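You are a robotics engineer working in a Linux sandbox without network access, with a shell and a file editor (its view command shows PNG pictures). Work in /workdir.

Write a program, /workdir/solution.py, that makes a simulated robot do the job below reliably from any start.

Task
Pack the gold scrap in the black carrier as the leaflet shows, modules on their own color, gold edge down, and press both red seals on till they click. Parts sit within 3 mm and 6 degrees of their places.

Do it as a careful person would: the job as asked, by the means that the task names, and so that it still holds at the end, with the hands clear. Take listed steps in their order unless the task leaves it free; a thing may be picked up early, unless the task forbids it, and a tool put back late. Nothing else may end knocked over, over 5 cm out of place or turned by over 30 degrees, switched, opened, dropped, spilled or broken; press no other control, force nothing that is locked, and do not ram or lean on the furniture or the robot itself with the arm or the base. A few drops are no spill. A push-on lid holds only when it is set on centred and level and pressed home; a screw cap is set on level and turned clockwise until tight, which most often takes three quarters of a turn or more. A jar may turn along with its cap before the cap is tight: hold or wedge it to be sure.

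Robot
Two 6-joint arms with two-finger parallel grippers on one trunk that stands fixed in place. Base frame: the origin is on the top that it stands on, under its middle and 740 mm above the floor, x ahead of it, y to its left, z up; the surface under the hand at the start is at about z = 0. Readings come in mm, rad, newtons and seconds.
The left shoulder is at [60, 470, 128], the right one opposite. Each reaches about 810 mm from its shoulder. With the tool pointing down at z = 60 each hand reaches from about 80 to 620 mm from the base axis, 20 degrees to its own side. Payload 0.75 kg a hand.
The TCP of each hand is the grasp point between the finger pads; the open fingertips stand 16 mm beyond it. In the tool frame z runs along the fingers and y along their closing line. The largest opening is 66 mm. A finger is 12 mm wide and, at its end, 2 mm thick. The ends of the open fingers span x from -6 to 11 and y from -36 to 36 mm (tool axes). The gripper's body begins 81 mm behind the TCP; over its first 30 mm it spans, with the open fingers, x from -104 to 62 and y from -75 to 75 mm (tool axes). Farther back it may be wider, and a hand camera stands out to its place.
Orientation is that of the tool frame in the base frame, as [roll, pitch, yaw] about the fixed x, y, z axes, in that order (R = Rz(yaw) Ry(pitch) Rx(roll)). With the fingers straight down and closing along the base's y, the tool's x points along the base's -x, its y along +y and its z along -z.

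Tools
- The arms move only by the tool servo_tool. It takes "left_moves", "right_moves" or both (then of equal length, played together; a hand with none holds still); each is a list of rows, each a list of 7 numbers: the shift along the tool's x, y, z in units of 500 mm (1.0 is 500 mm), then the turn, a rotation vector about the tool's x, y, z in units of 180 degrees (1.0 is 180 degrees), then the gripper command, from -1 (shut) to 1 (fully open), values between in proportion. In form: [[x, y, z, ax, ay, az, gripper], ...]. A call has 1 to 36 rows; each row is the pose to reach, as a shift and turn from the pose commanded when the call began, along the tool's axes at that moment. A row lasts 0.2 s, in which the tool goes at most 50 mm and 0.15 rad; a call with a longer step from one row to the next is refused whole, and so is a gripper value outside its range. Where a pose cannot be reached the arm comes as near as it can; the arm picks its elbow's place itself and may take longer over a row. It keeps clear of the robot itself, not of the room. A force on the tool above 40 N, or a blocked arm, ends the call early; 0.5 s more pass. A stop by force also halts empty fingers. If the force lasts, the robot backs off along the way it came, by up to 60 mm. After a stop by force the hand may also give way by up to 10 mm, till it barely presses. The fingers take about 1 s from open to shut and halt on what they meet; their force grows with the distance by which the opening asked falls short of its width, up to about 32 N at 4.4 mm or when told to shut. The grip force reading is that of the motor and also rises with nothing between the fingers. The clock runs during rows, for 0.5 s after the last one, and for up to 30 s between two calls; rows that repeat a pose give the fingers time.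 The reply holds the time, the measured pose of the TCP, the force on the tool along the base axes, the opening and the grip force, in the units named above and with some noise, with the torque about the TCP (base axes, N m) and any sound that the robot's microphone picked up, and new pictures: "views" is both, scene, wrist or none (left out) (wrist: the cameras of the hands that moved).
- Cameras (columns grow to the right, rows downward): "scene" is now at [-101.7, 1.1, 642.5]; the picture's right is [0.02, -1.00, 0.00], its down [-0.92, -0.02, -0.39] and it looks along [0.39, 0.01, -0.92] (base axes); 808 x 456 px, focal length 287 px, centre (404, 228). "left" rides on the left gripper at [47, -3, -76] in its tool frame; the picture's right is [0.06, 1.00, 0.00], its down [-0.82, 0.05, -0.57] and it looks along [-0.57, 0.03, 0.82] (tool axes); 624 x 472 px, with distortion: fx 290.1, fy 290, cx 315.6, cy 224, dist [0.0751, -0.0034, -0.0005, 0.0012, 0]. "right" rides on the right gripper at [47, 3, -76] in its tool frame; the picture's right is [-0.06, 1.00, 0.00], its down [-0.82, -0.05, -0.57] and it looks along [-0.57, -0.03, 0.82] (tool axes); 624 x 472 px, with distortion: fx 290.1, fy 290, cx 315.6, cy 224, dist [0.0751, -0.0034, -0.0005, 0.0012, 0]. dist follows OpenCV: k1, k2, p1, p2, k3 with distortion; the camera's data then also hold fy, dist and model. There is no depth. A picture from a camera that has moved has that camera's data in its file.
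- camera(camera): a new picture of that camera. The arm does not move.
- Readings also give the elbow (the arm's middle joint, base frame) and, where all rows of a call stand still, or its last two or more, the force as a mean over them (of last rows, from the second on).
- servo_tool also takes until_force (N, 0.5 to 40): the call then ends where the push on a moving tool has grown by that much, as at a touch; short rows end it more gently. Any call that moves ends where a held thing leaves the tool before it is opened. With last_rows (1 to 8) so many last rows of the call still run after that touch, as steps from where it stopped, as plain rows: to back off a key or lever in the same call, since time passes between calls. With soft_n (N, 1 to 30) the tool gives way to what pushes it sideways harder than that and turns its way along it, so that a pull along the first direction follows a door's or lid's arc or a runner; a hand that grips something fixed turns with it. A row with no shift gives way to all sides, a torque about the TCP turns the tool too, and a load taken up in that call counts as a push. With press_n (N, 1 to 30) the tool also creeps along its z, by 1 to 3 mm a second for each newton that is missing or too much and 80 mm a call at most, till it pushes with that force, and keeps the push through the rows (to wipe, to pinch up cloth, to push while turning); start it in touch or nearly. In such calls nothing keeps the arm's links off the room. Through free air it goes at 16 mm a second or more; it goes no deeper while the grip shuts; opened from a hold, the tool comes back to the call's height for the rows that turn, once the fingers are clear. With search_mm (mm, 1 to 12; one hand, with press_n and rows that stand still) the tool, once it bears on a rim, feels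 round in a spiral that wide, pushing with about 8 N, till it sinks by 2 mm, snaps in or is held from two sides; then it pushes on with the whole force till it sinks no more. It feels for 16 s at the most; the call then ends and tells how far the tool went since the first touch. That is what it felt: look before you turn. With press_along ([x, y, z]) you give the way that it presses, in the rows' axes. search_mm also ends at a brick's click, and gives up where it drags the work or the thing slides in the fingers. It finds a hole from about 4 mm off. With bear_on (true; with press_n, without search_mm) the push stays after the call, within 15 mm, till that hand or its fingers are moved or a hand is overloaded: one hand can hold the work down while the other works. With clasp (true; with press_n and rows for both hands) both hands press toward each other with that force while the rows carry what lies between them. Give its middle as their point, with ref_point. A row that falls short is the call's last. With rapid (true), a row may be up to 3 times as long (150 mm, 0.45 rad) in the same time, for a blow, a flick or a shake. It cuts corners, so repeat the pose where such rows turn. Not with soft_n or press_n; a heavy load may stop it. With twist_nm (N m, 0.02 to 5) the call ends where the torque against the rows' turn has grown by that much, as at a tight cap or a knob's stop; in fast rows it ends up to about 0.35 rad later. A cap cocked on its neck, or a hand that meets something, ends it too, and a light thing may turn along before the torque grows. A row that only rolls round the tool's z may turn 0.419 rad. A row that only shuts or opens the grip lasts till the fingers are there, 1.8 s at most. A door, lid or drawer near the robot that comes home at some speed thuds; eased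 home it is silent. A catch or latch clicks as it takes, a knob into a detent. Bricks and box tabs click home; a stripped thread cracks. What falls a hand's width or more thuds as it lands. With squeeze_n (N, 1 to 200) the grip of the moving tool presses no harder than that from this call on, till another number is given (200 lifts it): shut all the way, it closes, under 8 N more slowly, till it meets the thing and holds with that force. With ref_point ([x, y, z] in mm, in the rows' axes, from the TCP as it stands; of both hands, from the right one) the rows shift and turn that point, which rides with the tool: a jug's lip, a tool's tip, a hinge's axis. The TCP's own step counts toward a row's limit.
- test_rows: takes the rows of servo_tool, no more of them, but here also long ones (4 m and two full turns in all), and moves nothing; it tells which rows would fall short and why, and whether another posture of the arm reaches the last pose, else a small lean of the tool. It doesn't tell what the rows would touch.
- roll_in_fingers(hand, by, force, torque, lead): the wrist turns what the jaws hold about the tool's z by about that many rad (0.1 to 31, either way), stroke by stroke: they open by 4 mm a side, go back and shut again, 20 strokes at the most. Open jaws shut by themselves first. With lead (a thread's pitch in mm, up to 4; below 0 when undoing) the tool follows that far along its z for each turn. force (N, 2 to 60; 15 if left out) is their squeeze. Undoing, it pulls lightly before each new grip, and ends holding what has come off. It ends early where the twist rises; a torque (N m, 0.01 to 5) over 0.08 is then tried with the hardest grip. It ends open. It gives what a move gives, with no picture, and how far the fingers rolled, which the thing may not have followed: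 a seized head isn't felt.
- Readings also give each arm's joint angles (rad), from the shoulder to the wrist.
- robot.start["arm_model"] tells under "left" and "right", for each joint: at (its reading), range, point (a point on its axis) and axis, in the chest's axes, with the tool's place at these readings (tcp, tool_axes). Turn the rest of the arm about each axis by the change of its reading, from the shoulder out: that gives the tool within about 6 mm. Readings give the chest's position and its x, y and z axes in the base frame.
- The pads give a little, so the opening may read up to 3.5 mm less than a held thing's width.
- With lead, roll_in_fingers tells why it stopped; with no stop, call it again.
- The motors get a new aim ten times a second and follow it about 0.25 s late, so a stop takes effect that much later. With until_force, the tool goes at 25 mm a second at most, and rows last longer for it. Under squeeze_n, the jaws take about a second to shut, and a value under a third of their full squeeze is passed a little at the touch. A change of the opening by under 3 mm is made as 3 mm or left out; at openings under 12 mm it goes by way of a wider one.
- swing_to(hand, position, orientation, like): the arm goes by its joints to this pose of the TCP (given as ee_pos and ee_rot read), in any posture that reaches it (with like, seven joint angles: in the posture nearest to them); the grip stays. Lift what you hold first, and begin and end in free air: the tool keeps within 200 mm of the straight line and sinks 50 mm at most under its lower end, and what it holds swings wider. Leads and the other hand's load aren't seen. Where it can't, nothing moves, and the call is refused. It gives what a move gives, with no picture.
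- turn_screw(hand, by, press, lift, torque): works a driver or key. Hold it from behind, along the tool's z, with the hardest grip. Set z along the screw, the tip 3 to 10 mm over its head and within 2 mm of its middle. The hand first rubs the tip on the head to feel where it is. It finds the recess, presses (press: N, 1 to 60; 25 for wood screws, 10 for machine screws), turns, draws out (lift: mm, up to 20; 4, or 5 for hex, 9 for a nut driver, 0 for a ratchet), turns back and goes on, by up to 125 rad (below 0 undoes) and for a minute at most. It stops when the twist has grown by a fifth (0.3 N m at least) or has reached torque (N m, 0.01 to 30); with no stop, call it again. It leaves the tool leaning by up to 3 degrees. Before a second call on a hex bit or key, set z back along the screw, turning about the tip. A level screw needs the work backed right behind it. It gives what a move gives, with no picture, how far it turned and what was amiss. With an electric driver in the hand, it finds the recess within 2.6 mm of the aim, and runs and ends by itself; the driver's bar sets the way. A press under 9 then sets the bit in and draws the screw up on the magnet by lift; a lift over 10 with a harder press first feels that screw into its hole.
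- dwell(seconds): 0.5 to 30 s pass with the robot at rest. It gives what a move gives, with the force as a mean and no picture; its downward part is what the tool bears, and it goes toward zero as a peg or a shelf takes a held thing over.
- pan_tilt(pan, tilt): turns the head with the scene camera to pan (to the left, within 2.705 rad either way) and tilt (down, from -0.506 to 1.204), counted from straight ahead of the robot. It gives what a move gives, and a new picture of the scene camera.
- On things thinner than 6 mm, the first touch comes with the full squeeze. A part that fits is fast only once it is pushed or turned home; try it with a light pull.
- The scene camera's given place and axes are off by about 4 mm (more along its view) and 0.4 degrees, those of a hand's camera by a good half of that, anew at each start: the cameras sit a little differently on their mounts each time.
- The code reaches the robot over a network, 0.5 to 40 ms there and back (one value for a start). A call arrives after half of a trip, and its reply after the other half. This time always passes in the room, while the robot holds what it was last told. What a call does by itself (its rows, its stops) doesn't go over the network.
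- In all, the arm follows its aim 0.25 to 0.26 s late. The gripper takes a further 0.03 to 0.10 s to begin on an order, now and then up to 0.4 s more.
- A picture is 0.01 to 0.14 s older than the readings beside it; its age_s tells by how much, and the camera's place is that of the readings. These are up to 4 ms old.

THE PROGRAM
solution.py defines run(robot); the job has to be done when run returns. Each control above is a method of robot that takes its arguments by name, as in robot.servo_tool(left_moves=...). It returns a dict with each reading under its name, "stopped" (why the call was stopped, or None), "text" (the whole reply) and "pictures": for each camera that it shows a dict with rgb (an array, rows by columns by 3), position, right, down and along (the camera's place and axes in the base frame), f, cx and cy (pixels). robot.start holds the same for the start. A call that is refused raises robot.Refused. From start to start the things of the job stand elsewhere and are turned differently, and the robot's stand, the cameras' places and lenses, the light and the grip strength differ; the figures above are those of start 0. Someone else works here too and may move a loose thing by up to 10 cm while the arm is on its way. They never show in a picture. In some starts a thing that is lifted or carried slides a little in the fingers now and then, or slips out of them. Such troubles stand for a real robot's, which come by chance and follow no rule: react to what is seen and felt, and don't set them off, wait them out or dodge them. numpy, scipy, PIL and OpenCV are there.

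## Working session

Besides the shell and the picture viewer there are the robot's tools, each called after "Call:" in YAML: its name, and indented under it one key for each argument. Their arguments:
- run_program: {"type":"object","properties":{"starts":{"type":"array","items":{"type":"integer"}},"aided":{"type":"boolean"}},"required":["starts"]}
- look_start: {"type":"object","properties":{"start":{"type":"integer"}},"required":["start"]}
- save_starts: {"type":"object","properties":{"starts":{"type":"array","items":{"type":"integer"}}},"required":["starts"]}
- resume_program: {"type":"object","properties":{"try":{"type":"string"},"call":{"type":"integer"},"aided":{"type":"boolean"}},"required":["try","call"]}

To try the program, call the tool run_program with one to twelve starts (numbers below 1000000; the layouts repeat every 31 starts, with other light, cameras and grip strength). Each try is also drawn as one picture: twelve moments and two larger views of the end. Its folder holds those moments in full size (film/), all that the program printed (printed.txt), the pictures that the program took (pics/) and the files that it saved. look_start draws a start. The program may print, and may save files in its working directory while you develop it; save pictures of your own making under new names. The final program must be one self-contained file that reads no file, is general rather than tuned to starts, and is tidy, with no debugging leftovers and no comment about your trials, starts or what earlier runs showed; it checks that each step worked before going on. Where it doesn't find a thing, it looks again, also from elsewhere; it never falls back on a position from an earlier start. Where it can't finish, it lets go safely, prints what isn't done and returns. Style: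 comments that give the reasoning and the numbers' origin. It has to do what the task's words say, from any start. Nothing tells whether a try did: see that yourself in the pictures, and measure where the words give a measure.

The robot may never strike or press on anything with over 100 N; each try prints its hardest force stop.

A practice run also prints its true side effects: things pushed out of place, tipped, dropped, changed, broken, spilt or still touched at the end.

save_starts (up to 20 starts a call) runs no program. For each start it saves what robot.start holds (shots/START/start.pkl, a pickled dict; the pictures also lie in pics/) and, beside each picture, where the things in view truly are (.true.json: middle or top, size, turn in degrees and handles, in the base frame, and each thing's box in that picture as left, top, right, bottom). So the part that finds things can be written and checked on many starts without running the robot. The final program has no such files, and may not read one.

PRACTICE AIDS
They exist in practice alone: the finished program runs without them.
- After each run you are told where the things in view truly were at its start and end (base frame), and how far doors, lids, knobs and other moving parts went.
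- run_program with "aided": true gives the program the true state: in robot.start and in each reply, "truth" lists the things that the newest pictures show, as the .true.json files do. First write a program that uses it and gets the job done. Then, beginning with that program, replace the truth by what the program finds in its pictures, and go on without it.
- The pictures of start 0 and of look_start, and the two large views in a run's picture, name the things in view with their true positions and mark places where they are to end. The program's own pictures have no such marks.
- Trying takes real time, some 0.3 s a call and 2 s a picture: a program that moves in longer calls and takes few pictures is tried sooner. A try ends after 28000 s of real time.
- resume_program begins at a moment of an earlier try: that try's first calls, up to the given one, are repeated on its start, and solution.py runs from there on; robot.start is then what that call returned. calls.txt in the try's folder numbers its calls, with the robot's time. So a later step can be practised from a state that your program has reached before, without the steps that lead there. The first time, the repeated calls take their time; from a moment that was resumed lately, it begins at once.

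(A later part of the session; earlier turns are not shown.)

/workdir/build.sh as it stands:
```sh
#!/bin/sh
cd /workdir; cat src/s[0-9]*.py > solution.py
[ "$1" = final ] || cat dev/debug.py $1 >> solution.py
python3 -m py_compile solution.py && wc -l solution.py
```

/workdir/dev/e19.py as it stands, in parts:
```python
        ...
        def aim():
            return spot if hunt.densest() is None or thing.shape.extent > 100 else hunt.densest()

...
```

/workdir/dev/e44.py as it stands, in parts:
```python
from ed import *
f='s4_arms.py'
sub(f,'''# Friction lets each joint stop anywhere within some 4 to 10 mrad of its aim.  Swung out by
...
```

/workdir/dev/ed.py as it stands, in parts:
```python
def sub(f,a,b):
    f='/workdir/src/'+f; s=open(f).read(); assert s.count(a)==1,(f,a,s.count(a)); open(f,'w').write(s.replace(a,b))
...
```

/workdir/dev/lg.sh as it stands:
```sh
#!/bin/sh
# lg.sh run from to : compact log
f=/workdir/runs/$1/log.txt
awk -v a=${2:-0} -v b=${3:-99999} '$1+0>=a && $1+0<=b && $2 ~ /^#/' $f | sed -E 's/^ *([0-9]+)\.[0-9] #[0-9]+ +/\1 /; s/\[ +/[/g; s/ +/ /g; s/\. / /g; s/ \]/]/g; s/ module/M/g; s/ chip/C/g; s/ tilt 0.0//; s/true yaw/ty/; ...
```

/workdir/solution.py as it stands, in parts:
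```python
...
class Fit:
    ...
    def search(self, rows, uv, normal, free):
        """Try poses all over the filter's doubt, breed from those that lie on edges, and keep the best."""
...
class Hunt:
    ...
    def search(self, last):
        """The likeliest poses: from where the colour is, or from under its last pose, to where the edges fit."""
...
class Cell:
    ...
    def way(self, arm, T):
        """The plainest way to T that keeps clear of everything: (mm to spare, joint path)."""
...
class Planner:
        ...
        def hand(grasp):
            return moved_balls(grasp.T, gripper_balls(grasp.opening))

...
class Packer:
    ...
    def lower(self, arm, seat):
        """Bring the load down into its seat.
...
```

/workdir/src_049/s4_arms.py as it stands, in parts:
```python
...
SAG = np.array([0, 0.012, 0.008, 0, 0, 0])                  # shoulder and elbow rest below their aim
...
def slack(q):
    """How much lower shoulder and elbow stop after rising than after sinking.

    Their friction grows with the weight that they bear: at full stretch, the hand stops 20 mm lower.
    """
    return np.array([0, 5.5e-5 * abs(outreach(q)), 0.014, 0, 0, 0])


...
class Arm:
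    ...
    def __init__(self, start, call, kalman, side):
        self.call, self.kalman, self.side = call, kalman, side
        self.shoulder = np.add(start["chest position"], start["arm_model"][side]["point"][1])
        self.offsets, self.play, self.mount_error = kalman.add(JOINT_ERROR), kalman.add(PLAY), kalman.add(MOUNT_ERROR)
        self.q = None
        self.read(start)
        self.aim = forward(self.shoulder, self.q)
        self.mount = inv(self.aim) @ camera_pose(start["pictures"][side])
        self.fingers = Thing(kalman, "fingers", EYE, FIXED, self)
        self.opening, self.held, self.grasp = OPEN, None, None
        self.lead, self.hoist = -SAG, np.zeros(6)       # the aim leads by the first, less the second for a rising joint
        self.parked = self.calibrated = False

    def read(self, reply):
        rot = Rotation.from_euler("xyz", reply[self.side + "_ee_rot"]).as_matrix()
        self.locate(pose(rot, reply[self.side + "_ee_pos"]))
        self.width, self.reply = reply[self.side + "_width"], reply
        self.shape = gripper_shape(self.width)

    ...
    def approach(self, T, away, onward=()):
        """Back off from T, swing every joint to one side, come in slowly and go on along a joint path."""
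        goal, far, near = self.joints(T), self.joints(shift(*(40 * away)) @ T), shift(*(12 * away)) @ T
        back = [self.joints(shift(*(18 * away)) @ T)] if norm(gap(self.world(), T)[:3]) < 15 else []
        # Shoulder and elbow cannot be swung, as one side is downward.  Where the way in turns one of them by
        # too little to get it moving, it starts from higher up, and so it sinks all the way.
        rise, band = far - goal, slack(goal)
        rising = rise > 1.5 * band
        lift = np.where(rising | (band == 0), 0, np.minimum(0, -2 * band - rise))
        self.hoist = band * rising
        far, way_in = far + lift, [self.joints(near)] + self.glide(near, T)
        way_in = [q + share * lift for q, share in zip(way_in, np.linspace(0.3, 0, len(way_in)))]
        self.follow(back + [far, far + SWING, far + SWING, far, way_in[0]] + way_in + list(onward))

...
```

```bash
cd /workdir && W=170 dev/lg.sh 049_start87 1060 1235 | grep -v "sent" | head -100
```

```text
1067 look 207 right
1067 ok carrier0 31/42e1.4s2.1 19/42e0.7s1.2 [281.9 -100.5 0] yaw 171.6 tilt 0.2 ERR [-1.2 4.6 0] ty 171.0 tilt 0
1067 ok seal1 22/23e2.7s1.7 21/22e2.6s0.9 [438.7 -120.7 90] yaw 103.7 tilt 2.3 nudge [0.27 -0.19 -1.98 0.02 -2.05 -0] ERR [-2.5 6.1 0.3] ty -44.0 tilt 4
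1070 approach r miss [1.72 -0.84 -0.34 5.31 -5.23 -1.91] lead [-4 -8 -1 4 -4 -9.] q2 1.13 hoist [0 0.]
1070 look 208 right
1070 ok carrier0 28/42e1.3s0.8 28/42e1.1s0.8 [282 -100.5 0] yaw 171.6 tilt 0.2 ERR [-1.1 4.5 0] ty 171.0 tilt 0
1070 ok seal1 21/22e2.8s1.4 21/22e2.8s0.6 [435.7 -122.5 36.1] yaw 103.9 tilt 0.6 nudge [0.45 -0.17 -2.51 0.08 -2.06 -0.01] ERR [-2.3 5.4 0.4] ty -43.0 tilt 2
1074 approach r miss [-2.48 0.55 -1.14 -2.54 5.14 1.76] lead [-1 -5 -6 3 7 -6.] q2 1.15 hoist [0 0.]
1076 approach r miss [-2.13 -0.02 -2.52 -3.65 9.21 3.13] lead [-3 -5 -9 2 6 -7.] q2 1.14 hoist [0 0.]
1079 approach r miss [0.9 2.16 3.35 3.25 -2.84 -1.16] lead [-4 -8 -11 0 4 -6.] q2 1.13 hoist [0 0.]
1082 approach r miss [1.05 0.49 1.45 1.7 -0.76 -1.25] lead [-4 -8 -5 0 1 -7.] q2 1.13 hoist [0 0.]
1085 approach r miss [-0.11 -0.22 0 -0.65 -2.59 1.4] lead [-4 -9 -2 0 -1 -7.] q2 1.15 hoist [0 0.]
1085 look 209 right
1085 ok carrier0 33/42e1.3s0.2 29/42e1.3s0.7 [282 -100.5 0] yaw 171.6 tilt 0.2 ERR [-1.1 4.5 0] ty 171.0 tilt 0
1085 ok seal1 21/22e2.8s0.9 21/22e2.8s0.3 [434 -122.4 29.3] yaw 104.2 tilt 0.2 nudge [0.54 -0.17 -2.79 0.15 -2.23 -0.01] ERR [-2.1 5.6 0.6] ty -43.0 tilt 2
1088 approach r miss [-0.03 0.44 0.68 3.95 -3.43 -0.35] lead [-4 -8 -3 1 0 -7.] q2 1.15 hoist [0 0.]
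1088 look 210 right
1088 ok carrier0 29/42e1.3s0.5 31/42e1.3s0.8 [282 -100.5 0] yaw 171.6 tilt 0.2 ERR [-1.1 4.5 0] ty 171.0 tilt 0
1088 ok seal1 21/22e2.8s0.6 21/22e2.8s0.3 [433.9 -121.5 29.9] yaw 104.2 tilt 0.5 nudge [0.61 -0.17 -2.95 0.2 -2.29 -0.02] ERR [-2.1 5.4 1.2] ty -43.0 tilt 2
1091 approach r miss [0.89 0.35 0.04 0.51 -0.9 1.25] lead [-4 -7 -5 0 2 -7.] q2 1.14 hoist [0 0.]
1091 look 211 right
1091 ok carrier0 29/42e1.3s0.9 31/42e1.3s1.1 [282 -100.5 0] yaw 171.6 tilt 0.2 ERR [-1.1 4.5 0] ty 171.0 tilt 0
1091 ok seal1 21/22e2.8s0.4 21/22e2.8s0.2 [434.7 -121.7 29.3] yaw 104.2 tilt 0.2 nudge [0.63 -0.17 -3.05 0.25 -2.37 -0.02] ERR [-1.3 5.3 1.6] ty -43.0 tilt 2
1095 approach r miss [0.71 0.27 -0.09 2.74 -2.91 -1.22] lead [-4 -8 -3 1 2 -7.] q2 1.15 hoist [0 0.]
1095 look 212 right
1095 ok carrier0 26/42e1.3s0.7 33/42e1.3s1.1 [282 -100.5 0] yaw 171.6 tilt 0.2 ERR [-1.1 4.5 0] ty 171.0 tilt 0
1095 ok seal1 21/22e2.8s0.2 21/22e2.8s0.2 [434.5 -121.8 28.7] yaw 104.1 tilt 0.4 nudge [0.66 -0.17 -3.08 0.3 -2.28 -0.02] ERR [-1.5 5.2 1] ty -43.0 tilt 2
1098 approach r miss [-0.84 -1.51 0.74 -1.25 3.25 0.01] lead [-4 -8 -3 0 4 -7.] q2 1.15 hoist [0 0.]
1101 approach r miss [2.21 -1.56 0.61 0.21 -2.35 3.78] lead [-3 -6 -5 0 3 -6.] q2 1.14 hoist [0 0.]
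1103 approach r miss [-1.26 -0.12 -2.03 -3.76 6.74 0.35] lead [-1 -6 -4 1 2 -3.] q2 1.14 hoist [0 0.]
1103 look 213 right
1103 ok carrier0 27/42e1.3s0.5 30/42e1.3s0.8 [282 -100.6 0] yaw 171.6 tilt 0.2 ERR [-1.1 4.5 0] ty 171.0 tilt 0
1103 ok seal1 20/22e2.7s0.3 20/22e2.7s0.2 [432.7 -122.5 26.7] yaw 104.2 tilt 0.4 nudge [0.65 -0.18 -3.01 0.33 -2.34 -0.02] ERR [-1.2 5.5 1] ty -43.0 tilt 2
1105 look 214 right
1105 FAIL carrier0 19/41e0.3s1.2 24/42e0.4s1.0 [282 -100.6 0] yaw 171.6 tilt 0.2 ERR [-1.1 4.5 0] ty 171.0 tilt 0
1105 TROUBLE the carrier is not where it was
1105 regroup
1107 PACK seal1 [-152 0 13.2] yaw 0.0
1107 find carrier0 [282.02 -100.56 4]
1107 park right
1128 look 215 scene
1128 ok carrier0 93/93e2.1s0.3 93/93e2.1s0.3 [281.6 -100 -0] yaw 171.7 ERR [-1.4 5 -0] ty 171.0 tilt 0
1128 plan direct 1 0.6
1128 insert right [-152 0 13.2] yaw -67.5
1148 look 216 right
1148 ok carrier0 32/42e1.4s1.8 23/42e1.0s1.1 [282.3 -100.1 0] yaw 171.7 ERR [-0.7 4.9 0] ty 171.0 tilt 0
1148 ok seal1 12/22e0.8s2.9 24/24e3.2s1.0 [435.4 -116.5 90] yaw 103.8 tilt 3.9 nudge [-1.96 -0.26 -0.59 0.23 -0.98 -0.01] ERR [-4.1 6.3 -1.8] ty -34.0 tilt 4
1152 approach r miss [0.74 2.47 3.79 3.89 -9.11 -4.82] lead [0 -12 -8 0 0 -0.] q2 1.08 hoist [0 0.]
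1152 look 217 right
1152 ok carrier0 34/42e1.4s0.8 30/42e1.3s0.7 [282.2 -100.2 0] yaw 171.7 ERR [-0.8 4.8 0] ty 171.0 tilt 0
1152 ok seal1 23/24e3.0s0.4 23/24e3.0s0.3 [435.5 -118.7 39.2] yaw 104.0 tilt 0.6 nudge [-1.89 -0.25 -0.73 0.16 -0.91 -0] ERR [-3.6 6.3 -1.5] ty -34.0 tilt 7
1155 approach r miss [-1.76 -1.4 -0.47 -3.85 3.37 1.95] lead [-4 -9 1 2 -1 -9.] q2 1.11 hoist [0 0.]
1158 approach r miss [-0.01 1.03 0.07 2.82 -1.09 8.19] lead [-4 -7 -5 3 -1 -8.] q2 1.10 hoist [0 0.]
1158 look 218 right
1158 ok carrier0 27/42e1.3s0.9 28/42e1.3s0.8 [282.2 -100.2 0] yaw 171.7 ERR [-0.8 4.8 0] ty 171.0 tilt 0
1158 ok seal1 22/23e2.8s0.2 22/23e2.8s0.1 [434.2 -120.6 28.2] yaw 104.6 tilt 0.3 nudge [-1.91 -0.25 -0.77 0.14 -1.05 -0] ERR [-2.7 6.4 -1.5] ty -34.0 tilt 7
1161 approach r miss [1.68 -1 -0.31 1.68 -0.87 -5.01] lead [-5 -7 -3 2 -1 -4.] q2 1.10 hoist [0 0.]
1164 approach r miss [-0.34 0.86 1.4 2.25 -2.95 -1.07] lead [-3 -8 -3 2 0 -4.] q2 1.11 hoist [0 0.]
1164 look 219 right
1164 ok carrier0 30/42e1.3s0.7 29/42e1.2s0.8 [282.3 -100.2 0] yaw 171.7 ERR [-0.7 4.8 0] ty 171.0 tilt 0
1164 ok seal1 22/23e2.9s0.4 23/24e2.9s0.2 [433.8 -120.8 29.7] yaw 104.2 tilt 0.2 nudge [-1.85 -0.24 -0.79 0.15 -1.15 -0] ERR [-3.2 6.2 -2] ty -31.0 tilt 7
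1167 approach r miss [-1.3 -1.43 -2.82 -4.26 10.1 0.57] lead [-4 -7 -4 2 1 -5.] q2 1.11 hoist [0 0.]
1170 approach r miss [-1.39 -0.76 -2.43 -2.94 6.85 0.13] lead [-3 -8 -5 1 0 -4.] q2 1.11 hoist [0 0.]
1172 approach r miss [2.54 -1.25 2.44 7.54 -9.37 -1.79] lead [-3 -9 -7 0 0 -4.] q2 1.11 hoist [0 0.]
1175 approach r miss [0.45 0.14 0.08 -2.79 1.68 0.46] lead [-1 -6 -9 0 3 -2.] q2 1.10 hoist [0 0.]
1175 look 220 right
1175 ok carrier0 32/42e1.4s0.5 31/42e1.3s0.9 [282.3 -100.2 0] yaw 171.7 ERR [-0.7 4.8 0] ty 171.0 tilt 0
1175 ok seal1 21/21e2.8s1.9 21/21e2.8s0.4 [434.2 -121.5 28.1] yaw 104.2 tilt 0.8 nudge [-2.35 -0.25 -0.56 0.13 -1.96 0] ERR [-2.7 6.5 -0.6] ty -29.0 tilt 8
1177 look 221 right
1177 ok carrier0 33/39e1.5s0.7 27/41e1.2s0.7 [281.2 -100.1 0] yaw 171.6 ERR [-1.8 4.9 0] ty 171.0 tilt 0
1177 ok seal1 5/23e-0.2s1.5 14/18e2.6s0.9 [435.4 -122.1 23.6] yaw 103.3 tilt 14.7 nudge [-5.37 -0.15 -1.61 0.12 -17.1 0] ERR [-1.5 5.6 -0.4] ty -30.0 tilt 18
1177 misfit [3.8 0.2 10.3] z [10.3 10.3 10.3 10.3] F [2.7, 0.0, 9.4] w 16.6 aim-q [-5.1 0.1 -5.9]
1179 TROUBLE the seal does not go down into its place
1179 regroup
1179 PACK seal1 [-152 0 13.2] yaw 0.0
1179 plan direct 1 1.2
1179 insert right [-152 0 13.2] yaw 112.5
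1195 look 222 right
1195 ok carrier0 27/32e1.7s0.7 22/32e1.6s1.0 [281.2 -100.3 0] yaw 171.6 ERR [-1.8 4.8 0] ty 171.0 tilt 0
1195 ok seal1 14/19e2.5s2.0 19/22e2.6s1.7 [437.2 -121.8 89.8] yaw -75.6 tilt 4.2 nudge [-5.79 -0.12 -1.38 0.08 -18.94 0] ERR [-2.3 5 0.1] ty 151.0 tilt 6
1198 approach r miss [0.99 1.98 3.12 1.67 -4.79 -0.29] lead [0 -12 -8 0 0 -0.] q2 1.10 hoist [0 0.]
1198 look 223 right
1198 ok carrier0 15/17e1.8s0.6 15/15e2.1s0.5 [281.2 -100.2 0] yaw 171.6 ERR [-1.9 4.8 0] ty 171.0 tilt 0
1198 ok seal1 14/19e2.5s0.7 19/22e2.7s1.5 [433 -120.3 38.5] yaw -75.9 tilt 1.1 nudge [-5.89 -0.11 -1.39 0.01 -19.7 -0] ERR [-2.2 4.7 -0.2] ty 151.0 tilt 2
1202 approach r miss [-0.23 0.35 0.83 3.18 -4.34 -0.5] lead [-2 -14 6 2 -7 -4.] q2 1.12 hoist [0 0.]
1202 look 224 right
1202 ok carrier0 14/14e2.1s1.9 14/14e2.1s1.3 [281.1 -100.3 0] yaw 171.6 ERR [-2 4.7 0] ty 171.0 tilt 0
1202 ok seal1 12/19e1.7s0.7 16/22e1.9s1.8 [432.1 -122.1 29.7] yaw -76.0 tilt 1.0 nudge [-5.98 -0.1 -1.46 -0.06 -20.46 -0.01] ERR [-1.1 4.8 -0] ty 151.0 tilt 1
1204 look 225 right
1204 FAIL carrier0 9/9e1.4s1.9 9/9e1.4s1.9 [281 -100.4 0] yaw 171.5 ERR [-2 4.6 0] ty 171.0 tilt 0
1204 ok seal1 11/17e2.2s1.1 13/22e1.7s1.4 [431.3 -123.3 15.5] yaw -76.0 tilt 1.4 nudge [-6.03 -0.09 -1.47 -0.15 -21.54 -0.02] ERR [-1.9 4.7 -0.2] ty 151.0 tilt 1
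1204 misfit [-0.1 -0.4 2.2] z [2.2 2.2 2.2 2.2] F [-0.1, 0.9, 0.8] w 16.3 aim-q [0.3 0.6 -0.1]
1205 look 226 right
1205 FAIL carrier0 9/9e1.4s0.2 9/9e1.4s0.2 [281 -100.3 0] yaw 171.5 ERR [-2 4.7 0] ty 171.0 tilt 0
1205 ok seal1 12/17e2.4s0.3 18/21e2.3s1.8 [431.2 -123.2 14.2] yaw -76.1 tilt 0.9 nudge [-6.08 -0.08 -1.5 -0.18 -21.67 -0.02] ERR [-1 4.8 -0.5] ty 151.0 tilt 1
1205 misfit [-0.2 -0.5 0.9] z [0.9 0.9 0.9 0.9] F [-1.5, -1.1, 3.9] w 16.3 aim-q [0.5 0.4 -1.9]
1206 pressed [0.18 0.25 -0.3] [1.5, 0.9, 12.8] 16.3
1208 !! servo_tool None ['heard: snap']
1208 pressed [0.21 0.08 -0.99] [1.7, 1.0, 16.2] 16.6
1208 release right
```

```bash
cd /workdir && W=150 dev/lg.sh 049_start56 1100 1125 | grep -v "sent\|look" | tail -12; grep -c "heard: snap\|heard: click" runs/049*/log.txt
cat > dev/e45.py <<'E'
from ed import *
f='s4_arms.py'
sub(f,'''    """How much lower shoulder and elbow stop after rising than after sinking.

    Their friction grows with the weight that they bear: at full stretch, the hand stops 20 mm lower.
''','''    """How much lower shoulder and elbow read after rising than after sinking to the same aim.

    Their friction grows with the weight that they bear; at full stretch, it makes 20 mm at the hand.
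''')
sub(f,'''        self.lead, self.hoist = -SAG, np.zeros(6)       # the aim leads by the first, less the second for a rising joint
''','''        self.lead = -SAG                # what the aim is ahead of the readings that are wanted
        self.hoist = np.zeros(6)        # and how much higher it lies for the joints that last rose
''')
sub(f,'''        # Shoulder and elbow cannot be swung, as one side is downward.  Where the way in turns one of them by
        # too little to get it moving, it starts from higher up, and so it sinks all the way.
''','''        # Shoulder and elbow are brought to one side by the way in itself.  Where that turns one of them by
        # too little to get it moving, the joint starts from higher up, and so it sinks all the way.
''')
E
cd dev && python3 e45.py && cd .. && ./build.sh final && awk 'length>120' solution.py; python3 - <<'E'
import ast,re,collections
s=open('/workdir/solution.py').read(); t=ast.parse(s)
words=collections.Counter(re.findall(r'[A-Za-z_]\w*',s))
names=[n.name for n in ast.walk(t) if isinstance(n,(ast.FunctionDef,ast.ClassDef))]+[n.id for n in ast.walk(t) if isinstance(n,ast.Name) and isinstance(n.ctx,ast.Store)]+[n.attr for n in ast.walk(t) if isinstance(n,ast.Attribute) and isinstance(n.ctx,ast.Store)]
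print('unused',[n for n in set(names) if words[n]==1])
print([l for l in s.split('\n') if re.search(r'\b(open\(|pickle|truth|trial run|start \d|debug|TODO)',l)])
E
diff final_039.py solution.py | grep '^>' | grep -n '#\|"""'; md5sum solution.py; cp solution.py final_050.py; rm -rf src_049; cp -r src src_050
```

```text
1107 pressed [0.56 0.37 -1.16] [0.8, 1.3, 16.5] 16.8
1107 release right
1109 grip r 32 -> 31.7 F 0.1
1112 grip r 66 -> 65.8 F 0.1
1112 ok carrier0 32/42e1.4s1.2 25/42e1.1s1.0 [279.6 -106.5 -0] yaw 171.1 tilt 0.3 ERR [-1.5 0.5 -0] ty 171.0 tilt 0
1112 verify seal1 [-152 0 13.2] yaw 135.0 [<<run_path>.View object at 0x7f919e2e6530>]
1112 ok seal1 40/48e2.6s1.2 [428.3 -129.8 15.5] yaw -53.8 tilt 1.6 ERR [-2.4 1.1 1.8] ty 95.0 tilt 0
1112 misfit [-1.3 0.3 1.8] z [1.8 1.8 1.8 1.8] 
1112 PACK seal0 [152 0 13.2] yaw 0.0
1112 plan direct 108 1.5
1112 take left seal0 G([0 0 8.] z [0.17 0 -0.98] x [-0.98 0 -0.17]) [0 0 1.]
1112 park right
runs/049_start32/log.txt:2
runs/049_start34/log.txt:2
runs/049_start37/log.txt:2
runs/049_start40/log.txt:2
runs/049_start42/log.txt:2
runs/049_start44/log.txt:2
runs/049_start51/log.txt:2
runs/049_start56/log.txt:2
runs/049_start59/log.txt:2
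runs/049_start87/log.txt:2
2368 solution.py
unused []
[]
1:> # Friction lets each of the other joints stop anywhere within some 4 to 10 mrad of its aim.  Swung out
2:> # by more than twice that and brought back, it always comes from one side and stops repeatably.
4:>     """How far the wrist is from the shoulder, seen from above."""
9:>     """How much lower shoulder and elbow read after rising than after sinking to the same aim.
12:>     """
16:>     if room.min() < 0 or outreach(q) < 80:      # with the wrist right over the shoulder, the arm is singular
18:>         self.lead = -SAG                # what the aim is ahead of the readings that are wanted
19:>         self.hoist = np.zeros(6)        # and how much higher it lies for the joints that last rose
22:>         # Shoulder and elbow are brought to one side by the way in itself.  Where that turns one of them by
23:>         # too little to get it moving, the joint starts from higher up, and so it sinks all the way.
34:> FACING = 0.55       # a module's glossy face shows its packages up to 60 degrees off its normal
38:>     """How squarely a camera faces a module in pose T: from 0, edge on, to 1."""
43:>         # Things may have been moved since they were seen, and a stretched arm can trail 30 mm below its
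44:>         # aim.  So on a long way, hand and load stay that much above the highest, the lid's handle.
49:>         """A picture of the point from a camera pose that is fit, about slant off the upright and unlike these."""
52:>             if face_on or not isinstance(thing.parent, Arm):     # edge on, the fingers hide a held one's end
53:>             if face_on:     # the row of packages also fits when it is shifted by one or two
55:>         self.done = []          # (thing, seat) of the steps that are behind
58:>             if found and self.cell.way(*found)[0] > -6:     # a viewpoint may be a little tighter than a way
60:>         # The lid's wall passes the bar's end with only 6 mm to spare, so the lid is lined up above the bar first.
62:>         fickle = thing.kind in (*MODULES, "seal")       # these pivot in the fingers when they miss
68:>         def telling(camera):    # edge on, a module with one end up looks all but the same
80:>         """Leave the thing on the table, if it is in a hand or on the carrier."""
93:>         """A bar or lid that will not go on may rest on a part that is out of its seat.  Take such steps back."""
96:>             if thing.kind in MODULES and self.cell.all("bar")[0].packed:    # a bar that sits right holds them down
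112:>             wary = kind in ("bar", "lid") and reviews > 0       # trying these again could upset what lies under them
58a14d1e10590b11f770ff9b127ede2a  solution.py
```

Call:
run_program:
  starts: [341,342,343,344,345,346,347,348,349,350,351]

```text
start 341: the program ran to its end; ended at 1102 s after 590 calls; force stops 0; side effects: none; picture: runs/050_start341/film.png
truly, at the start (base frame, mm): shipping carrier middle [310.0, -80.0, 26.0], turned -90.0 degrees; memory module middle [285.0, -331.0, 23.0], turned -90.0 degrees; memory module middle [285.0, -409.0, 23.0], turned -90.0 degrees; memory module middle [285.0, -357.0, 23.0], turned -90.0 degrees; memory module middle [285.0, -435.0, 23.0], turned -90.0 degrees; memory module middle [285.0, -305.0, 23.0], turned -90.0 degrees; memory module middle [285.0, -383.0, 23.0], turned -90.0 degrees; large ceramic chip middle [433.0, -272.0, 20.0], turned -92.0 degrees; large ceramic chip middle [430.0, -415.0, 20.0], turned -90.0 degrees; small ceramic chip middle [429.0, -336.0, 20.0], turned -79.0 degrees; small ceramic chip middle [432.0, -473.0, 20.0], turned -91.0 degrees; keeper bar middle [470.0, -26.0, 8.0], turned -88.0 degrees; carrier lid middle [213.0, 278.0, 37.0], turned -171.0 degrees; press seal middle [181.0, 93.0, 9.0], turned -101.0 degrees; press seal middle [198.0, -75.0, 9.0], turned 100.0 degrees
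truly, at the end (base frame, mm): shipping carrier middle [309.0, -81.0, 26.0], turned -90.0 degrees; memory module middle [309.0, 18.0, 23.0], turned 90.0 degrees; memory module middle [309.0, -22.0, 23.0], turned -90.0 degrees; memory module middle [309.0, -2.0, 23.0], turned 90.0 degrees; memory module middle [309.0, -81.0, 23.0], turned 90.0 degrees; memory module middle [309.0, -41.0, 23.0], turned -90.0 degrees; memory module middle [309.0, -61.0, 23.0], turned -90.0 degrees; large ceramic chip middle [271.0, -129.0, 18.0], turned 0.0 degrees; large ceramic chip middle [347.0, -129.0, 18.0], turned -90.0 degrees; small ceramic chip middle [272.0, -181.0, 18.0], turned 90.0 degrees; small ceramic chip middle [348.0, -181.0, 18.0], turned -90.0 degrees; keeper bar middle [308.0, -32.0, 46.0], turned -90.0 degrees; carrier lid middle [310.0, -80.0, 45.0], turned -90.0 degrees; press seal middle [309.0, 71.0, 22.0], turned 167.0 degrees; press seal middle [310.0, -233.0, 22.0], turned -166.0 degrees
the bar is not where it was
Packed and sealed.

start 342: the program ran to its end; ended at 1506 s after 750 calls; force stops 0; side effects: none; picture: runs/050_start342/film.png
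truly, at the start (base frame, mm): shipping carrier middle [165.0, 169.0, 26.0], turned 171.0 degrees; memory module middle [235.0, -81.0, 23.0], turned -90.0 degrees; memory module middle [235.0, -159.0, 23.0], turned -90.0 degrees; memory module middle [235.0, -107.0, 23.0], turned -90.0 degrees; memory module middle [235.0, -185.0, 23.0], turned -90.0 degrees; memory module middle [235.0, -55.0, 23.0], turned -90.0 degrees; memory module middle [235.0, -133.0, 23.0], turned -90.0 degrees; large ceramic chip middle [382.0, -27.0, 20.0], turned -90.0 degrees; large ceramic chip middle [380.0, -165.0, 20.0], turned -90.0 degrees; small ceramic chip middle [378.0, -100.0, 20.0], turned -86.0 degrees; small ceramic chip middle [384.0, -228.0, 20.0], turned -82.0 degrees; keeper bar middle [383.0, 200.0, 8.0], turned -90.0 degrees; carrier lid middle [384.0, 552.0, 37.0], turned -26.0 degrees; press seal middle [275.0, 8.0, 9.0], turned -83.0 degrees; press seal middle [379.0, 84.0, 9.0], turned 77.0 degrees; packing leaflet middle [569.0, 170.0, 133.0], turned -90.0 degrees
truly, at the end (base frame, mm): shipping carrier middle [164.0, 160.0, 26.0], turned 169.0 degrees; memory module middle [263.0, 141.0, 23.0], turned -10.0 degrees; memory module middle [224.0, 149.0, 23.0], turned -10.0 degrees; memory module middle [243.0, 145.0, 23.0], turned -11.0 degrees; memory module middle [165.0, 159.0, 23.0], turned -11.0 degrees; memory module middle [204.0, 152.0, 23.0], turned -11.0 degrees; memory module middle [184.0, 156.0, 23.0], turned -11.0 degrees; large ceramic chip middle [125.0, 206.0, 18.0], turned -11.0 degrees; large ceramic chip middle [110.0, 131.0, 18.0], turned -11.0 degrees; small ceramic chip middle [74.0, 215.0, 18.0], turned -11.0 degrees; small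 ceramic chip middle [61.0, 141.0, 18.0], turned 169.0 degrees; keeper bar middle [214.0, 151.0, 46.0], turned -11.0 degrees; carrier lid middle [165.0, 160.0, 45.0], turned 169.0 degrees; press seal middle [15.0, 188.0, 22.0], turned -93.0 degrees; press seal middle [314.0, 132.0, 22.0], turned -117.0 degrees
the right arm was stopped: stopped in row 5 (right hand): the held thing left the tool; the commanded pose is now the measured one
the green module has slipped out
the right arm was stopped: stopped in row 6 (right hand): the held thing left the tool; the commanded pose is now the measured one
the green module has slipped out
the left arm was stopped: stopped in row 6 (left hand): the held thing left the tool; the commanded pose is now the measured one
the lid has slipped out
the left arm was stopped: stopped in row 5 (left hand): the held thing left the tool; the commanded pose is now the measured one
the lid has slipped out
the fingers missed the seal
Packed and sealed.

start 343: the program ran to its end; ended at 1278 s after 653 calls; force stops 0; side effects: none; picture: runs/050_start343/film.png
truly, at the start (base frame, mm): shipping carrier middle [293.0, -64.0, 26.0], turned -88.0 degrees; memory module middle [285.0, -331.0, 23.0], turned -90.0 degrees; memory module middle [285.0, -409.0, 23.0], turned -90.0 degrees; memory module middle [285.0, -357.0, 23.0], turned -90.0 degrees; memory module middle [285.0, -435.0, 23.0], turned -90.0 degrees; memory module middle [285.0, -305.0, 23.0], turned -90.0 degrees; memory module middle [285.0, -383.0, 23.0], turned -90.0 degrees; large ceramic chip middle [435.0, -265.0, 20.0], turned -94.0 degrees; large ceramic chip middle [430.0, -415.0, 20.0], turned -90.0 degrees; small ceramic chip middle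 [418.0, -343.0, 20.0], turned -94.0 degrees; small ceramic chip middle [426.0, -474.0, 20.0], turned -85.0 degrees; keeper bar middle [466.0, 64.0, 8.0], turned -69.0 degrees; carrier lid middle [401.0, 325.0, 37.0], turned 136.0 degrees; press seal middle [439.0, -107.0, 9.0], turned -34.0 degrees; press seal middle [410.0, -163.0, 9.0], turned -84.0 degrees; packing leaflet middle [619.0, -80.0, 133.0], turned -90.0 degrees
truly, at the end (base frame, mm): shipping carrier middle [293.0, -64.0, 26.0], turned -88.0 degrees; memory module middle [290.0, 36.0, 23.0], turned 92.0 degrees; memory module middle [291.0, -4.0, 23.0], turned -88.0 degrees; memory module middle [291.0, 16.0, 23.0], turned 92.0 degrees; memory module middle [293.0, -64.0, 23.0], turned 92.0 degrees; memory module middle [292.0, -24.0, 23.0], turned 92.0 degrees; memory module middle [293.0, -43.0, 23.0], turned -88.0 degrees; large ceramic chip middle [257.0, -112.0, 18.0], turned -178.0 degrees; large ceramic chip middle [333.0, -111.0, 18.0], turned -88.0 degrees; small ceramic chip middle [259.0, -164.0, 18.0], turned -178.0 degrees; small ceramic chip middle [335.0, -161.0, 18.0], turned 92.0 degrees; keeper bar middle [291.0, -13.0, 46.0], turned -88.0 degrees; carrier lid middle [292.0, -63.0, 45.0], turned -88.0 degrees; press seal middle [288.0, 88.0, 22.0], turned -108.0 degrees; press seal middle [298.0, -216.0, 22.0], turned -170.0 degrees
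the large chip does not go down into its place
Packed and sealed.

start 344: the program ran to its end; ended at 1234 s after 595 calls; force stops 0; side effects: none; picture: runs/050_start344/film.png
truly, at the start (base frame, mm): shipping carrier middle [284.0, -33.0, 26.0], turned -97.0 degrees; memory module middle [285.0, -281.0, 23.0], turned -90.0 degrees; memory module middle [285.0, -359.0, 23.0], turned -90.0 degrees; memory module middle [285.0, -307.0, 23.0], turned -90.0 degrees; memory module middle [285.0, -385.0, 23.0], turned -90.0 degrees; memory module middle [285.0, -255.0, 23.0], turned -90.0 degrees; memory module middle [285.0, -333.0, 23.0], turned -90.0 degrees; large ceramic chip middle [430.0, -220.0, 20.0], turned -90.0 degrees; large ceramic chip middle [430.0, -365.0, 20.0], turned -90.0 degrees; small ceramic chip middle [433.0, -292.0, 20.0], turned -90.0 degrees; small ceramic chip middle [430.0, -430.0, 20.0], turned -90.0 degrees; keeper bar middle [426.0, 82.0, 8.0], turned -87.0 degrees; carrier lid middle [420.0, 273.0, 37.0], turned -1.0 degrees; press seal middle [436.0, -55.0, 9.0], turned 45.0 degrees; press seal middle [474.0, 131.0, 9.0], turned 68.0 degrees; packing leaflet middle [614.0, -87.0, 133.0], turned -93.0 degrees
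truly, at the end (base frame, mm): shipping carrier middle [283.0, -34.0, 26.0], turned -97.0 degrees; memory module middle [297.0, 65.0, 23.0], turned 82.0 degrees; memory module middle [291.0, 25.0, 23.0], turned 83.0 degrees; memory module middle [294.0, 45.0, 23.0], turned 82.0 degrees; memory module middle [283.0, -34.0, 23.0], turned -97.0 degrees; memory module middle [288.0, 5.0, 23.0], turned -97.0 degrees; memory module middle [285.0, -15.0, 23.0], turned -97.0 degrees; large ceramic chip middle [240.0, -76.0, 18.0], turned -7.0 degrees; large ceramic chip middle [314.0, -87.0, 18.0], turned 173.0 degrees; small ceramic chip middle [234.0, -127.0, 18.0], turned -97.0 degrees; small ceramic chip middle [309.0, -136.0, 18.0], turned 83.0 degrees; keeper bar middle [290.0, 16.0, 46.0], turned -97.0 degrees; carrier lid middle [284.0, -34.0, 45.0], turned 83.0 degrees; press seal middle [264.0, -185.0, 22.0], turned 104.0 degrees; press seal middle [303.0, 117.0, 22.0], turned -31.0 degrees
the right arm was stopped: stopped in row 5 (right hand): the held thing left the tool; the commanded pose is now the measured one
the green module has slipped out
Packed and sealed.

start 345: the program ran to its end; ended at 1242 s after 664 calls; force stops 0; side effects: none; picture: runs/050_start345/film.png
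truly, at the start (base frame, mm): shipping carrier middle [204.0, 29.0, 26.0], turned -89.0 degrees; memory module middle [185.0, -231.0, 23.0], turned -90.0 degrees; memory module middle [185.0, -309.0, 23.0], turned -90.0 degrees; memory module middle [185.0, -257.0, 23.0], turned -90.0 degrees; memory module middle [185.0, -335.0, 23.0], turned -90.0 degrees; memory module middle [185.0, -205.0, 23.0], turned -90.0 degrees; memory module middle [185.0, -283.0, 23.0], turned -90.0 degrees; large ceramic chip middle [330.0, -170.0, 20.0], turned -90.0 degrees; large ceramic chip middle [330.0, -315.0, 20.0], turned -90.0 degrees; small ceramic chip middle [335.0, -245.0, 20.0], turned -107.0 degrees; small ceramic chip middle [331.0, -378.0, 20.0], turned -78.0 degrees; keeper bar middle [357.0, 54.0, 8.0], turned -75.0 degrees; carrier lid middle [381.0, 409.0, 37.0], turned 90.0 degrees; press seal middle [53.0, -140.0, 9.0], turned 151.0 degrees; press seal middle [275.0, -316.0, 9.0], turned 166.0 degrees; packing leaflet middle [502.0, -41.0, 133.0], turned -88.0 degrees
truly, at the end (base frame, mm): shipping carrier middle [204.0, 30.0, 26.0], turned -89.0 degrees; memory module middle [203.0, 129.0, 23.0], turned -89.0 degrees; memory module middle [204.0, 89.0, 23.0], turned 91.0 degrees; memory module middle [203.0, 109.0, 23.0], turned -89.0 degrees; memory module middle [204.0, 29.0, 23.0], turned 91.0 degrees; memory module middle [204.0, 70.0, 23.0], turned -89.0 degrees; memory module middle [204.0, 49.0, 23.0], turned 91.0 degrees; large ceramic chip middle [167.0, -19.0, 18.0], turned 1.0 degrees; large ceramic chip middle [243.0, -18.0, 18.0], turned -89.0 degrees; small ceramic chip middle [168.0, -69.0, 18.0], turned -89.0 degrees; small ceramic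 chip middle [243.0, -69.0, 18.0], turned -89.0 degrees; keeper bar middle [203.0, 79.0, 46.0], turned -89.0 degrees; carrier lid middle [203.0, 30.0, 45.0], turned -89.0 degrees; press seal middle [202.0, 182.0, 22.0], turned -144.0 degrees; press seal middle [206.0, -122.0, 22.0], turned 75.0 degrees; dead circuit board middle [550.0, -540.0, 8.0], turned -85.0 degrees
the green module does not go down into its place
Packed and sealed.

start 346: the program ran to its end; ended at 1196 s after 626 calls; force stops 0; side effects: none; picture: runs/050_start346/film.png
truly, at the start (base frame, mm): shipping carrier middle [182.0, 106.0, 26.0], turned -85.0 degrees; memory module middle [285.0, -131.0, 23.0], turned -90.0 degrees; memory module middle [285.0, -209.0, 23.0], turned -90.0 degrees; memory module middle [285.0, -157.0, 23.0], turned -90.0 degrees; memory module middle [285.0, -235.0, 23.0], turned -90.0 degrees; memory module middle [285.0, -105.0, 23.0], turned -90.0 degrees; memory module middle [285.0, -183.0, 23.0], turned -90.0 degrees; large ceramic chip middle [430.0, -70.0, 20.0], turned -90.0 degrees; large ceramic chip middle [431.0, -213.0, 20.0], turned -86.0 degrees; small ceramic chip middle [425.0, -149.0, 20.0], turned -84.0 degrees; small ceramic chip middle [425.0, -278.0, 20.0], turned -79.0 degrees; keeper bar middle [417.0, 198.0, 8.0], turned -65.0 degrees; carrier lid middle [412.0, 425.0, 37.0], turned -1.0 degrees; press seal middle [452.0, 67.0, 9.0], turned -155.0 degrees; press seal middle [485.0, 8.0, 9.0], turned -45.0 degrees; packing leaflet middle [613.0, 101.0, 133.0], turned -89.0 degrees
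truly, at the end (base frame, mm): shipping carrier middle [183.0, 107.0, 26.0], turned -85.0 degrees; memory module middle [175.0, 206.0, 23.0], turned -85.0 degrees; memory module middle [178.0, 167.0, 23.0], turned -85.0 degrees; memory module middle [176.0, 187.0, 23.0], turned -85.0 degrees; memory module middle [182.0, 107.0, 23.0], turned -85.0 degrees; memory module middle [179.0, 147.0, 23.0], turned -85.0 degrees; memory module middle [181.0, 127.0, 23.0], turned -85.0 degrees; large ceramic chip middle [149.0, 56.0, 18.0], turned 5.0 degrees; large ceramic chip middle [224.0, 62.0, 18.0], turned 5.0 degrees; small ceramic chip middle [153.0, 6.0, 18.0], turned -175.0 degrees; small ceramic chip middle [229.0, 12.0, 18.0], turned -85.0 degrees; keeper bar middle [178.0, 157.0, 46.0], turned -85.0 degrees; carrier lid middle [182.0, 107.0, 45.0], turned -85.0 degrees; press seal middle [171.0, 259.0, 22.0], turned -174.0 degrees; press seal middle [195.0, -44.0, 22.0], turned 6.0 degrees
Packed and sealed.

start 347: the program ran to its end; ended at 1516 s after 721 calls; force stops 0; side effects: none; picture: runs/050_start347/film.png
truly, at the start (base frame, mm): shipping carrier middle [183.0, 189.0, 26.0], turned -15.0 degrees; memory module middle [235.0, -81.0, 23.0], turned -90.0 degrees; memory module middle [235.0, -159.0, 23.0], turned -90.0 degrees; memory module middle [235.0, -107.0, 23.0], turned -90.0 degrees; memory module middle [235.0, -185.0, 23.0], turned -90.0 degrees; memory module middle [235.0, -55.0, 23.0], turned -90.0 degrees; memory module middle [235.0, -133.0, 23.0], turned -90.0 degrees; large ceramic chip middle [380.0, -18.0, 20.0], turned -96.0 degrees; large ceramic chip middle [380.0, -165.0, 20.0], turned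 -90.0 degrees; small ceramic chip middle [371.0, -99.0, 20.0], turned -86.0 degrees; small ceramic chip middle [380.0, -230.0, 20.0], turned -90.0 degrees; keeper bar middle [404.0, 274.0, 8.0], turned -97.0 degrees; carrier lid middle [298.0, 570.0, 37.0], turned 97.0 degrees; press seal middle [393.0, 164.0, 9.0], turned 89.0 degrees; press seal middle [551.0, -114.0, 9.0], turned -55.0 degrees; packing leaflet middle [569.0, 170.0, 133.0], turned -90.0 degrees
truly, at the end (base frame, mm): shipping carrier middle [183.0, 186.0, 26.0], turned -15.0 degrees; memory module middle [87.0, 213.0, 23.0], turned -15.0 degrees; memory module middle [125.0, 202.0, 23.0], turned -16.0 degrees; memory module middle [106.0, 208.0, 23.0], turned -15.0 degrees; memory module middle [183.0, 186.0, 23.0], turned 165.0 degrees; memory module middle [144.0, 197.0, 23.0], turned -15.0 degrees; memory module middle [163.0, 192.0, 23.0], turned -15.0 degrees; large ceramic chip middle [218.0, 137.0, 18.0], turned 165.0 degrees; large ceramic chip middle [240.0, 210.0, 18.0], turned 165.0 degrees; small ceramic chip middle [268.0, 124.0, 18.0], turned 164.0 degrees; small ceramic chip middle [288.0, 198.0, 18.0], turned 75.0 degrees; keeper bar middle [134.0, 200.0, 46.0], turned 165.0 degrees; carrier lid middle [182.0, 187.0, 45.0], turned 165.0 degrees; press seal middle [36.0, 226.0, 22.0], turned 72.0 degrees; press seal middle [330.0, 147.0, 22.0], turned 108.0 degrees
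the green module does not go down into its place
Packed and sealed.

start 348: the program ran to its end; ended at 1176 s after 618 calls; force stops 0; side effects: none; picture: runs/050_start348/film.png
truly, at the start (base frame, mm): shipping carrier middle [232.0, 19.0, 26.0], turned 98.0 degrees; memory module middle [285.0, -231.0, 23.0], turned -90.0 degrees; memory module middle [285.0, -309.0, 23.0], turned -90.0 degrees; memory module middle [285.0, -257.0, 23.0], turned -90.0 degrees; memory module middle [285.0, -335.0, 23.0], turned -90.0 degrees; memory module middle [285.0, -205.0, 23.0], turned -90.0 degrees; memory module middle [285.0, -283.0, 23.0], turned -90.0 degrees; large ceramic chip middle [430.0, -170.0, 20.0], turned -90.0 degrees; large ceramic chip middle [430.0, -314.0, 20.0], turned -87.0 degrees; small ceramic chip middle [432.0, -227.0, 17.0], turned -96.0 degrees; small ceramic chip middle [425.0, -385.0, 20.0], turned -95.0 degrees; keeper bar middle [417.0, 117.0, 8.0], turned 77.0 degrees; carrier lid middle [328.0, 314.0, 37.0], turned -174.0 degrees; press seal middle [372.0, -7.0, 9.0], turned 89.0 degrees; press seal middle [368.0, -91.0, 9.0], turned 87.0 degrees; packing leaflet middle [619.0, 20.0, 133.0], turned -90.0 degrees
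truly, at the end (base frame, mm): shipping carrier middle [232.0, 18.0, 26.0], turned 98.0 degrees; memory module middle [245.0, -81.0, 23.0], turned 98.0 degrees; memory module middle [240.0, -42.0, 23.0], turned 98.0 degrees; memory module middle [242.0, -61.0, 23.0], turned 98.0 degrees; memory module middle [232.0, 18.0, 23.0], turned 98.0 degrees; memory module middle [237.0, -22.0, 23.0], turned 98.0 degrees; memory module middle [234.0, -2.0, 23.0], turned 98.0 degrees; large ceramic chip middle [262.0, 70.0, 18.0], turned -172.0 degrees; large ceramic chip middle [187.0, 60.0, 18.0], turned -172.0 degrees; small ceramic chip middle [255.0, 121.0, 18.0], turned -82.0 degrees; small ceramic chip middle [180.0, 111.0, 18.0], turned 8.0 degrees; keeper bar middle [239.0, -32.0, 46.0], turned 98.0 degrees; carrier lid middle [232.0, 19.0, 45.0], turned 98.0 degrees; press seal middle [210.0, 169.0, 22.0], turned 97.0 degrees; press seal middle [253.0, -132.0, 22.0], turned 117.0 degrees
the right arm was stopped: stopped in row 2 (right hand): the held thing left the tool; the commanded pose is now the measured one
the seal has slipped out
Packed and sealed.

start 349: the program ran to its end; ended at 1177 s after 611 calls; force stops 0; side effects: none; picture: runs/050_start349/film.png
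truly, at the start (base frame, mm): shipping carrier middle [197.0, 30.0, 26.0], turned -102.0 degrees; memory module middle [285.0, -231.0, 23.0], turned -90.0 degrees; memory module middle [285.0, -309.0, 23.0], turned -90.0 degrees; memory module middle [285.0, -257.0, 23.0], turned -90.0 degrees; memory module middle [285.0, -335.0, 23.0], turned -90.0 degrees; memory module middle [285.0, -205.0, 23.0], turned -90.0 degrees; memory module middle [285.0, -283.0, 23.0], turned -90.0 degrees; large ceramic chip middle [435.0, -172.0, 20.0], turned -94.0 degrees; large ceramic chip middle [425.0, -312.0, 20.0], turned -92.0 degrees; small ceramic chip middle [430.0, -245.0, 20.0], turned -90.0 degrees; small ceramic chip middle [436.0, -383.0, 20.0], turned -78.0 degrees; keeper bar middle [379.0, 119.0, 8.0], turned -76.0 degrees; carrier lid middle [330.0, 382.0, 37.0], turned -169.0 degrees; press seal middle [451.0, 3.0, 9.0], turned -109.0 degrees; press seal middle [632.0, -241.0, 9.0], turned -82.0 degrees; packing leaflet middle [619.0, 20.0, 133.0], turned -90.0 degrees
truly, at the end (base frame, mm): shipping carrier middle [196.0, 30.0, 26.0], turned -101.0 degrees; memory module middle [215.0, 128.0, 23.0], turned 78.0 degrees; memory module middle [208.0, 90.0, 23.0], turned -101.0 degrees; memory module middle [212.0, 109.0, 23.0], turned 78.0 degrees; memory module middle [196.0, 31.0, 23.0], turned -101.0 degrees; memory module middle [204.0, 70.0, 23.0], turned -102.0 degrees; memory module middle [200.0, 50.0, 23.0], turned -102.0 degrees; large ceramic chip middle [150.0, -9.0, 18.0], turned -11.0 degrees; large ceramic chip middle [223.0, -25.0, 18.0], turned -11.0 degrees; small ceramic chip middle [139.0, -59.0, 18.0], turned -101.0 degrees;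 small ceramic chip middle [213.0, -75.0, 18.0], turned 79.0 degrees; keeper bar middle [206.0, 79.0, 46.0], turned -101.0 degrees; carrier lid middle [196.0, 29.0, 45.0], turned 79.0 degrees; press seal middle [226.0, 179.0, 22.0], turned -119.0 degrees; press seal middle [166.0, -119.0, 22.0], turned -26.0 degrees
Packed and sealed.

start 350: the program ran to its end; ended at 1222 s after 633 calls; force stops 0; side effects: none; picture: runs/050_start350/film.png
truly, at the start (base frame, mm): shipping carrier middle [299.0, -55.0, 26.0], turned -93.0 degrees; memory module middle [285.0, -331.0, 23.0], turned -90.0 degrees; memory module middle [285.0, -409.0, 23.0], turned -90.0 degrees; memory module middle [285.0, -357.0, 23.0], turned -90.0 degrees; memory module middle [285.0, -435.0, 23.0], turned -90.0 degrees; memory module middle [285.0, -305.0, 23.0], turned -90.0 degrees; memory module middle [285.0, -383.0, 23.0], turned -90.0 degrees; large ceramic chip middle [427.0, -270.0, 20.0], turned -92.0 degrees; large ceramic chip middle [431.0, -417.0, 20.0], turned -87.0 degrees; small ceramic chip middle [427.0, -350.0, 20.0], turned -90.0 degrees; small ceramic chip middle [430.0, -480.0, 20.0], turned -90.0 degrees; keeper bar middle [429.0, 34.0, 8.0], turned 90.0 degrees; carrier lid middle [259.0, 339.0, 37.0], turned 87.0 degrees; press seal middle [436.0, -189.0, 9.0], turned -29.0 degrees; press seal middle [527.0, -319.0, 9.0], turned -13.0 degrees; packing leaflet middle [588.0, -44.0, 133.0], turned -84.0 degrees
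truly, at the end (base frame, mm): shipping carrier middle [299.0, -54.0, 26.0], turned -93.0 degrees; memory module middle [304.0, 45.0, 23.0], turned 87.0 degrees; memory module middle [302.0, 5.0, 23.0], turned -93.0 degrees; memory module middle [303.0, 25.0, 23.0], turned 87.0 degrees; memory module middle [300.0, -54.0, 23.0], turned 88.0 degrees; memory module middle [301.0, -15.0, 23.0], turned -93.0 degrees; memory module middle [300.0, -34.0, 23.0], turned -92.0 degrees; large ceramic chip middle [260.0, -100.0, 18.0], turned 177.0 degrees; large ceramic chip middle [336.0, -104.0, 18.0], turned -3.0 degrees; small ceramic chip middle [256.0, -152.0, 18.0], turned 87.0 degrees; small ceramic chip middle [334.0, -155.0, 18.0], turned 177.0 degrees; keeper bar middle [302.0, -4.0, 46.0], turned 88.0 degrees; carrier lid middle [299.0, -54.0, 45.0], turned -92.0 degrees; press seal middle [306.0, 97.0, 22.0], turned -123.0 degrees; press seal middle [293.0, -206.0, 22.0], turned 75.0 degrees
Packed and sealed.

start 351: the program ran to its end; ended at 1151 s after 577 calls; force stops 0; side effects: none; picture: runs/050_start351/film.png
truly, at the start (base frame, mm): shipping carrier middle [290.0, 16.0, 26.0], turned -92.0 degrees; memory module middle [285.0, -231.0, 23.0], turned -90.0 degrees; memory module middle [285.0, -309.0, 23.0], turned -90.0 degrees; memory module middle [285.0, -257.0, 23.0], turned -90.0 degrees; memory module middle [285.0, -335.0, 23.0], turned -90.0 degrees; memory module middle [285.0, -205.0, 23.0], turned -90.0 degrees; memory module middle [285.0, -283.0, 23.0], turned -90.0 degrees; large ceramic chip middle [429.0, -173.0, 20.0], turned -96.0 degrees; large ceramic chip middle [429.0, -320.0, 20.0], turned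 -83.0 degrees; small ceramic chip middle [430.0, -245.0, 20.0], turned -90.0 degrees; small ceramic chip middle [430.0, -380.0, 20.0], turned -90.0 degrees; keeper bar middle [456.0, 108.0, 8.0], turned -88.0 degrees; carrier lid middle [348.0, 428.0, 37.0], turned 23.0 degrees; press seal middle [479.0, -18.0, 9.0], turned -62.0 degrees; press seal middle [584.0, -292.0, 9.0], turned -10.0 degrees; packing leaflet middle [610.0, -23.0, 133.0], turned -91.0 degrees
truly, at the end (base frame, mm): shipping carrier middle [289.0, 17.0, 26.0], turned -92.0 degrees; memory module middle [292.0, 117.0, 23.0], turned 88.0 degrees; memory module middle [291.0, 77.0, 23.0], turned 88.0 degrees; memory module middle [292.0, 97.0, 23.0], turned 88.0 degrees; memory module middle [288.0, 17.0, 23.0], turned -92.0 degrees; memory module middle [290.0, 57.0, 23.0], turned 88.0 degrees; memory module middle [289.0, 37.0, 23.0], turned -92.0 degrees; large ceramic chip middle [249.0, -30.0, 18.0], turned -2.0 degrees; large ceramic chip middle [325.0, -33.0, 18.0], turned -2.0 degrees; small ceramic chip middle [247.0, -81.0, 18.0], turned -2.0 degrees; small ceramic chip middle [323.0, -84.0, 18.0], turned 178.0 degrees; keeper bar middle [291.0, 67.0, 46.0], turned -92.0 degrees; carrier lid middle [289.0, 18.0, 45.0], turned 88.0 degrees; press seal middle [294.0, 169.0, 22.0], turned -132.0 degrees; press seal middle [283.0, -135.0, 22.0], turned 33.0 degrees
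Packed and sealed.
```

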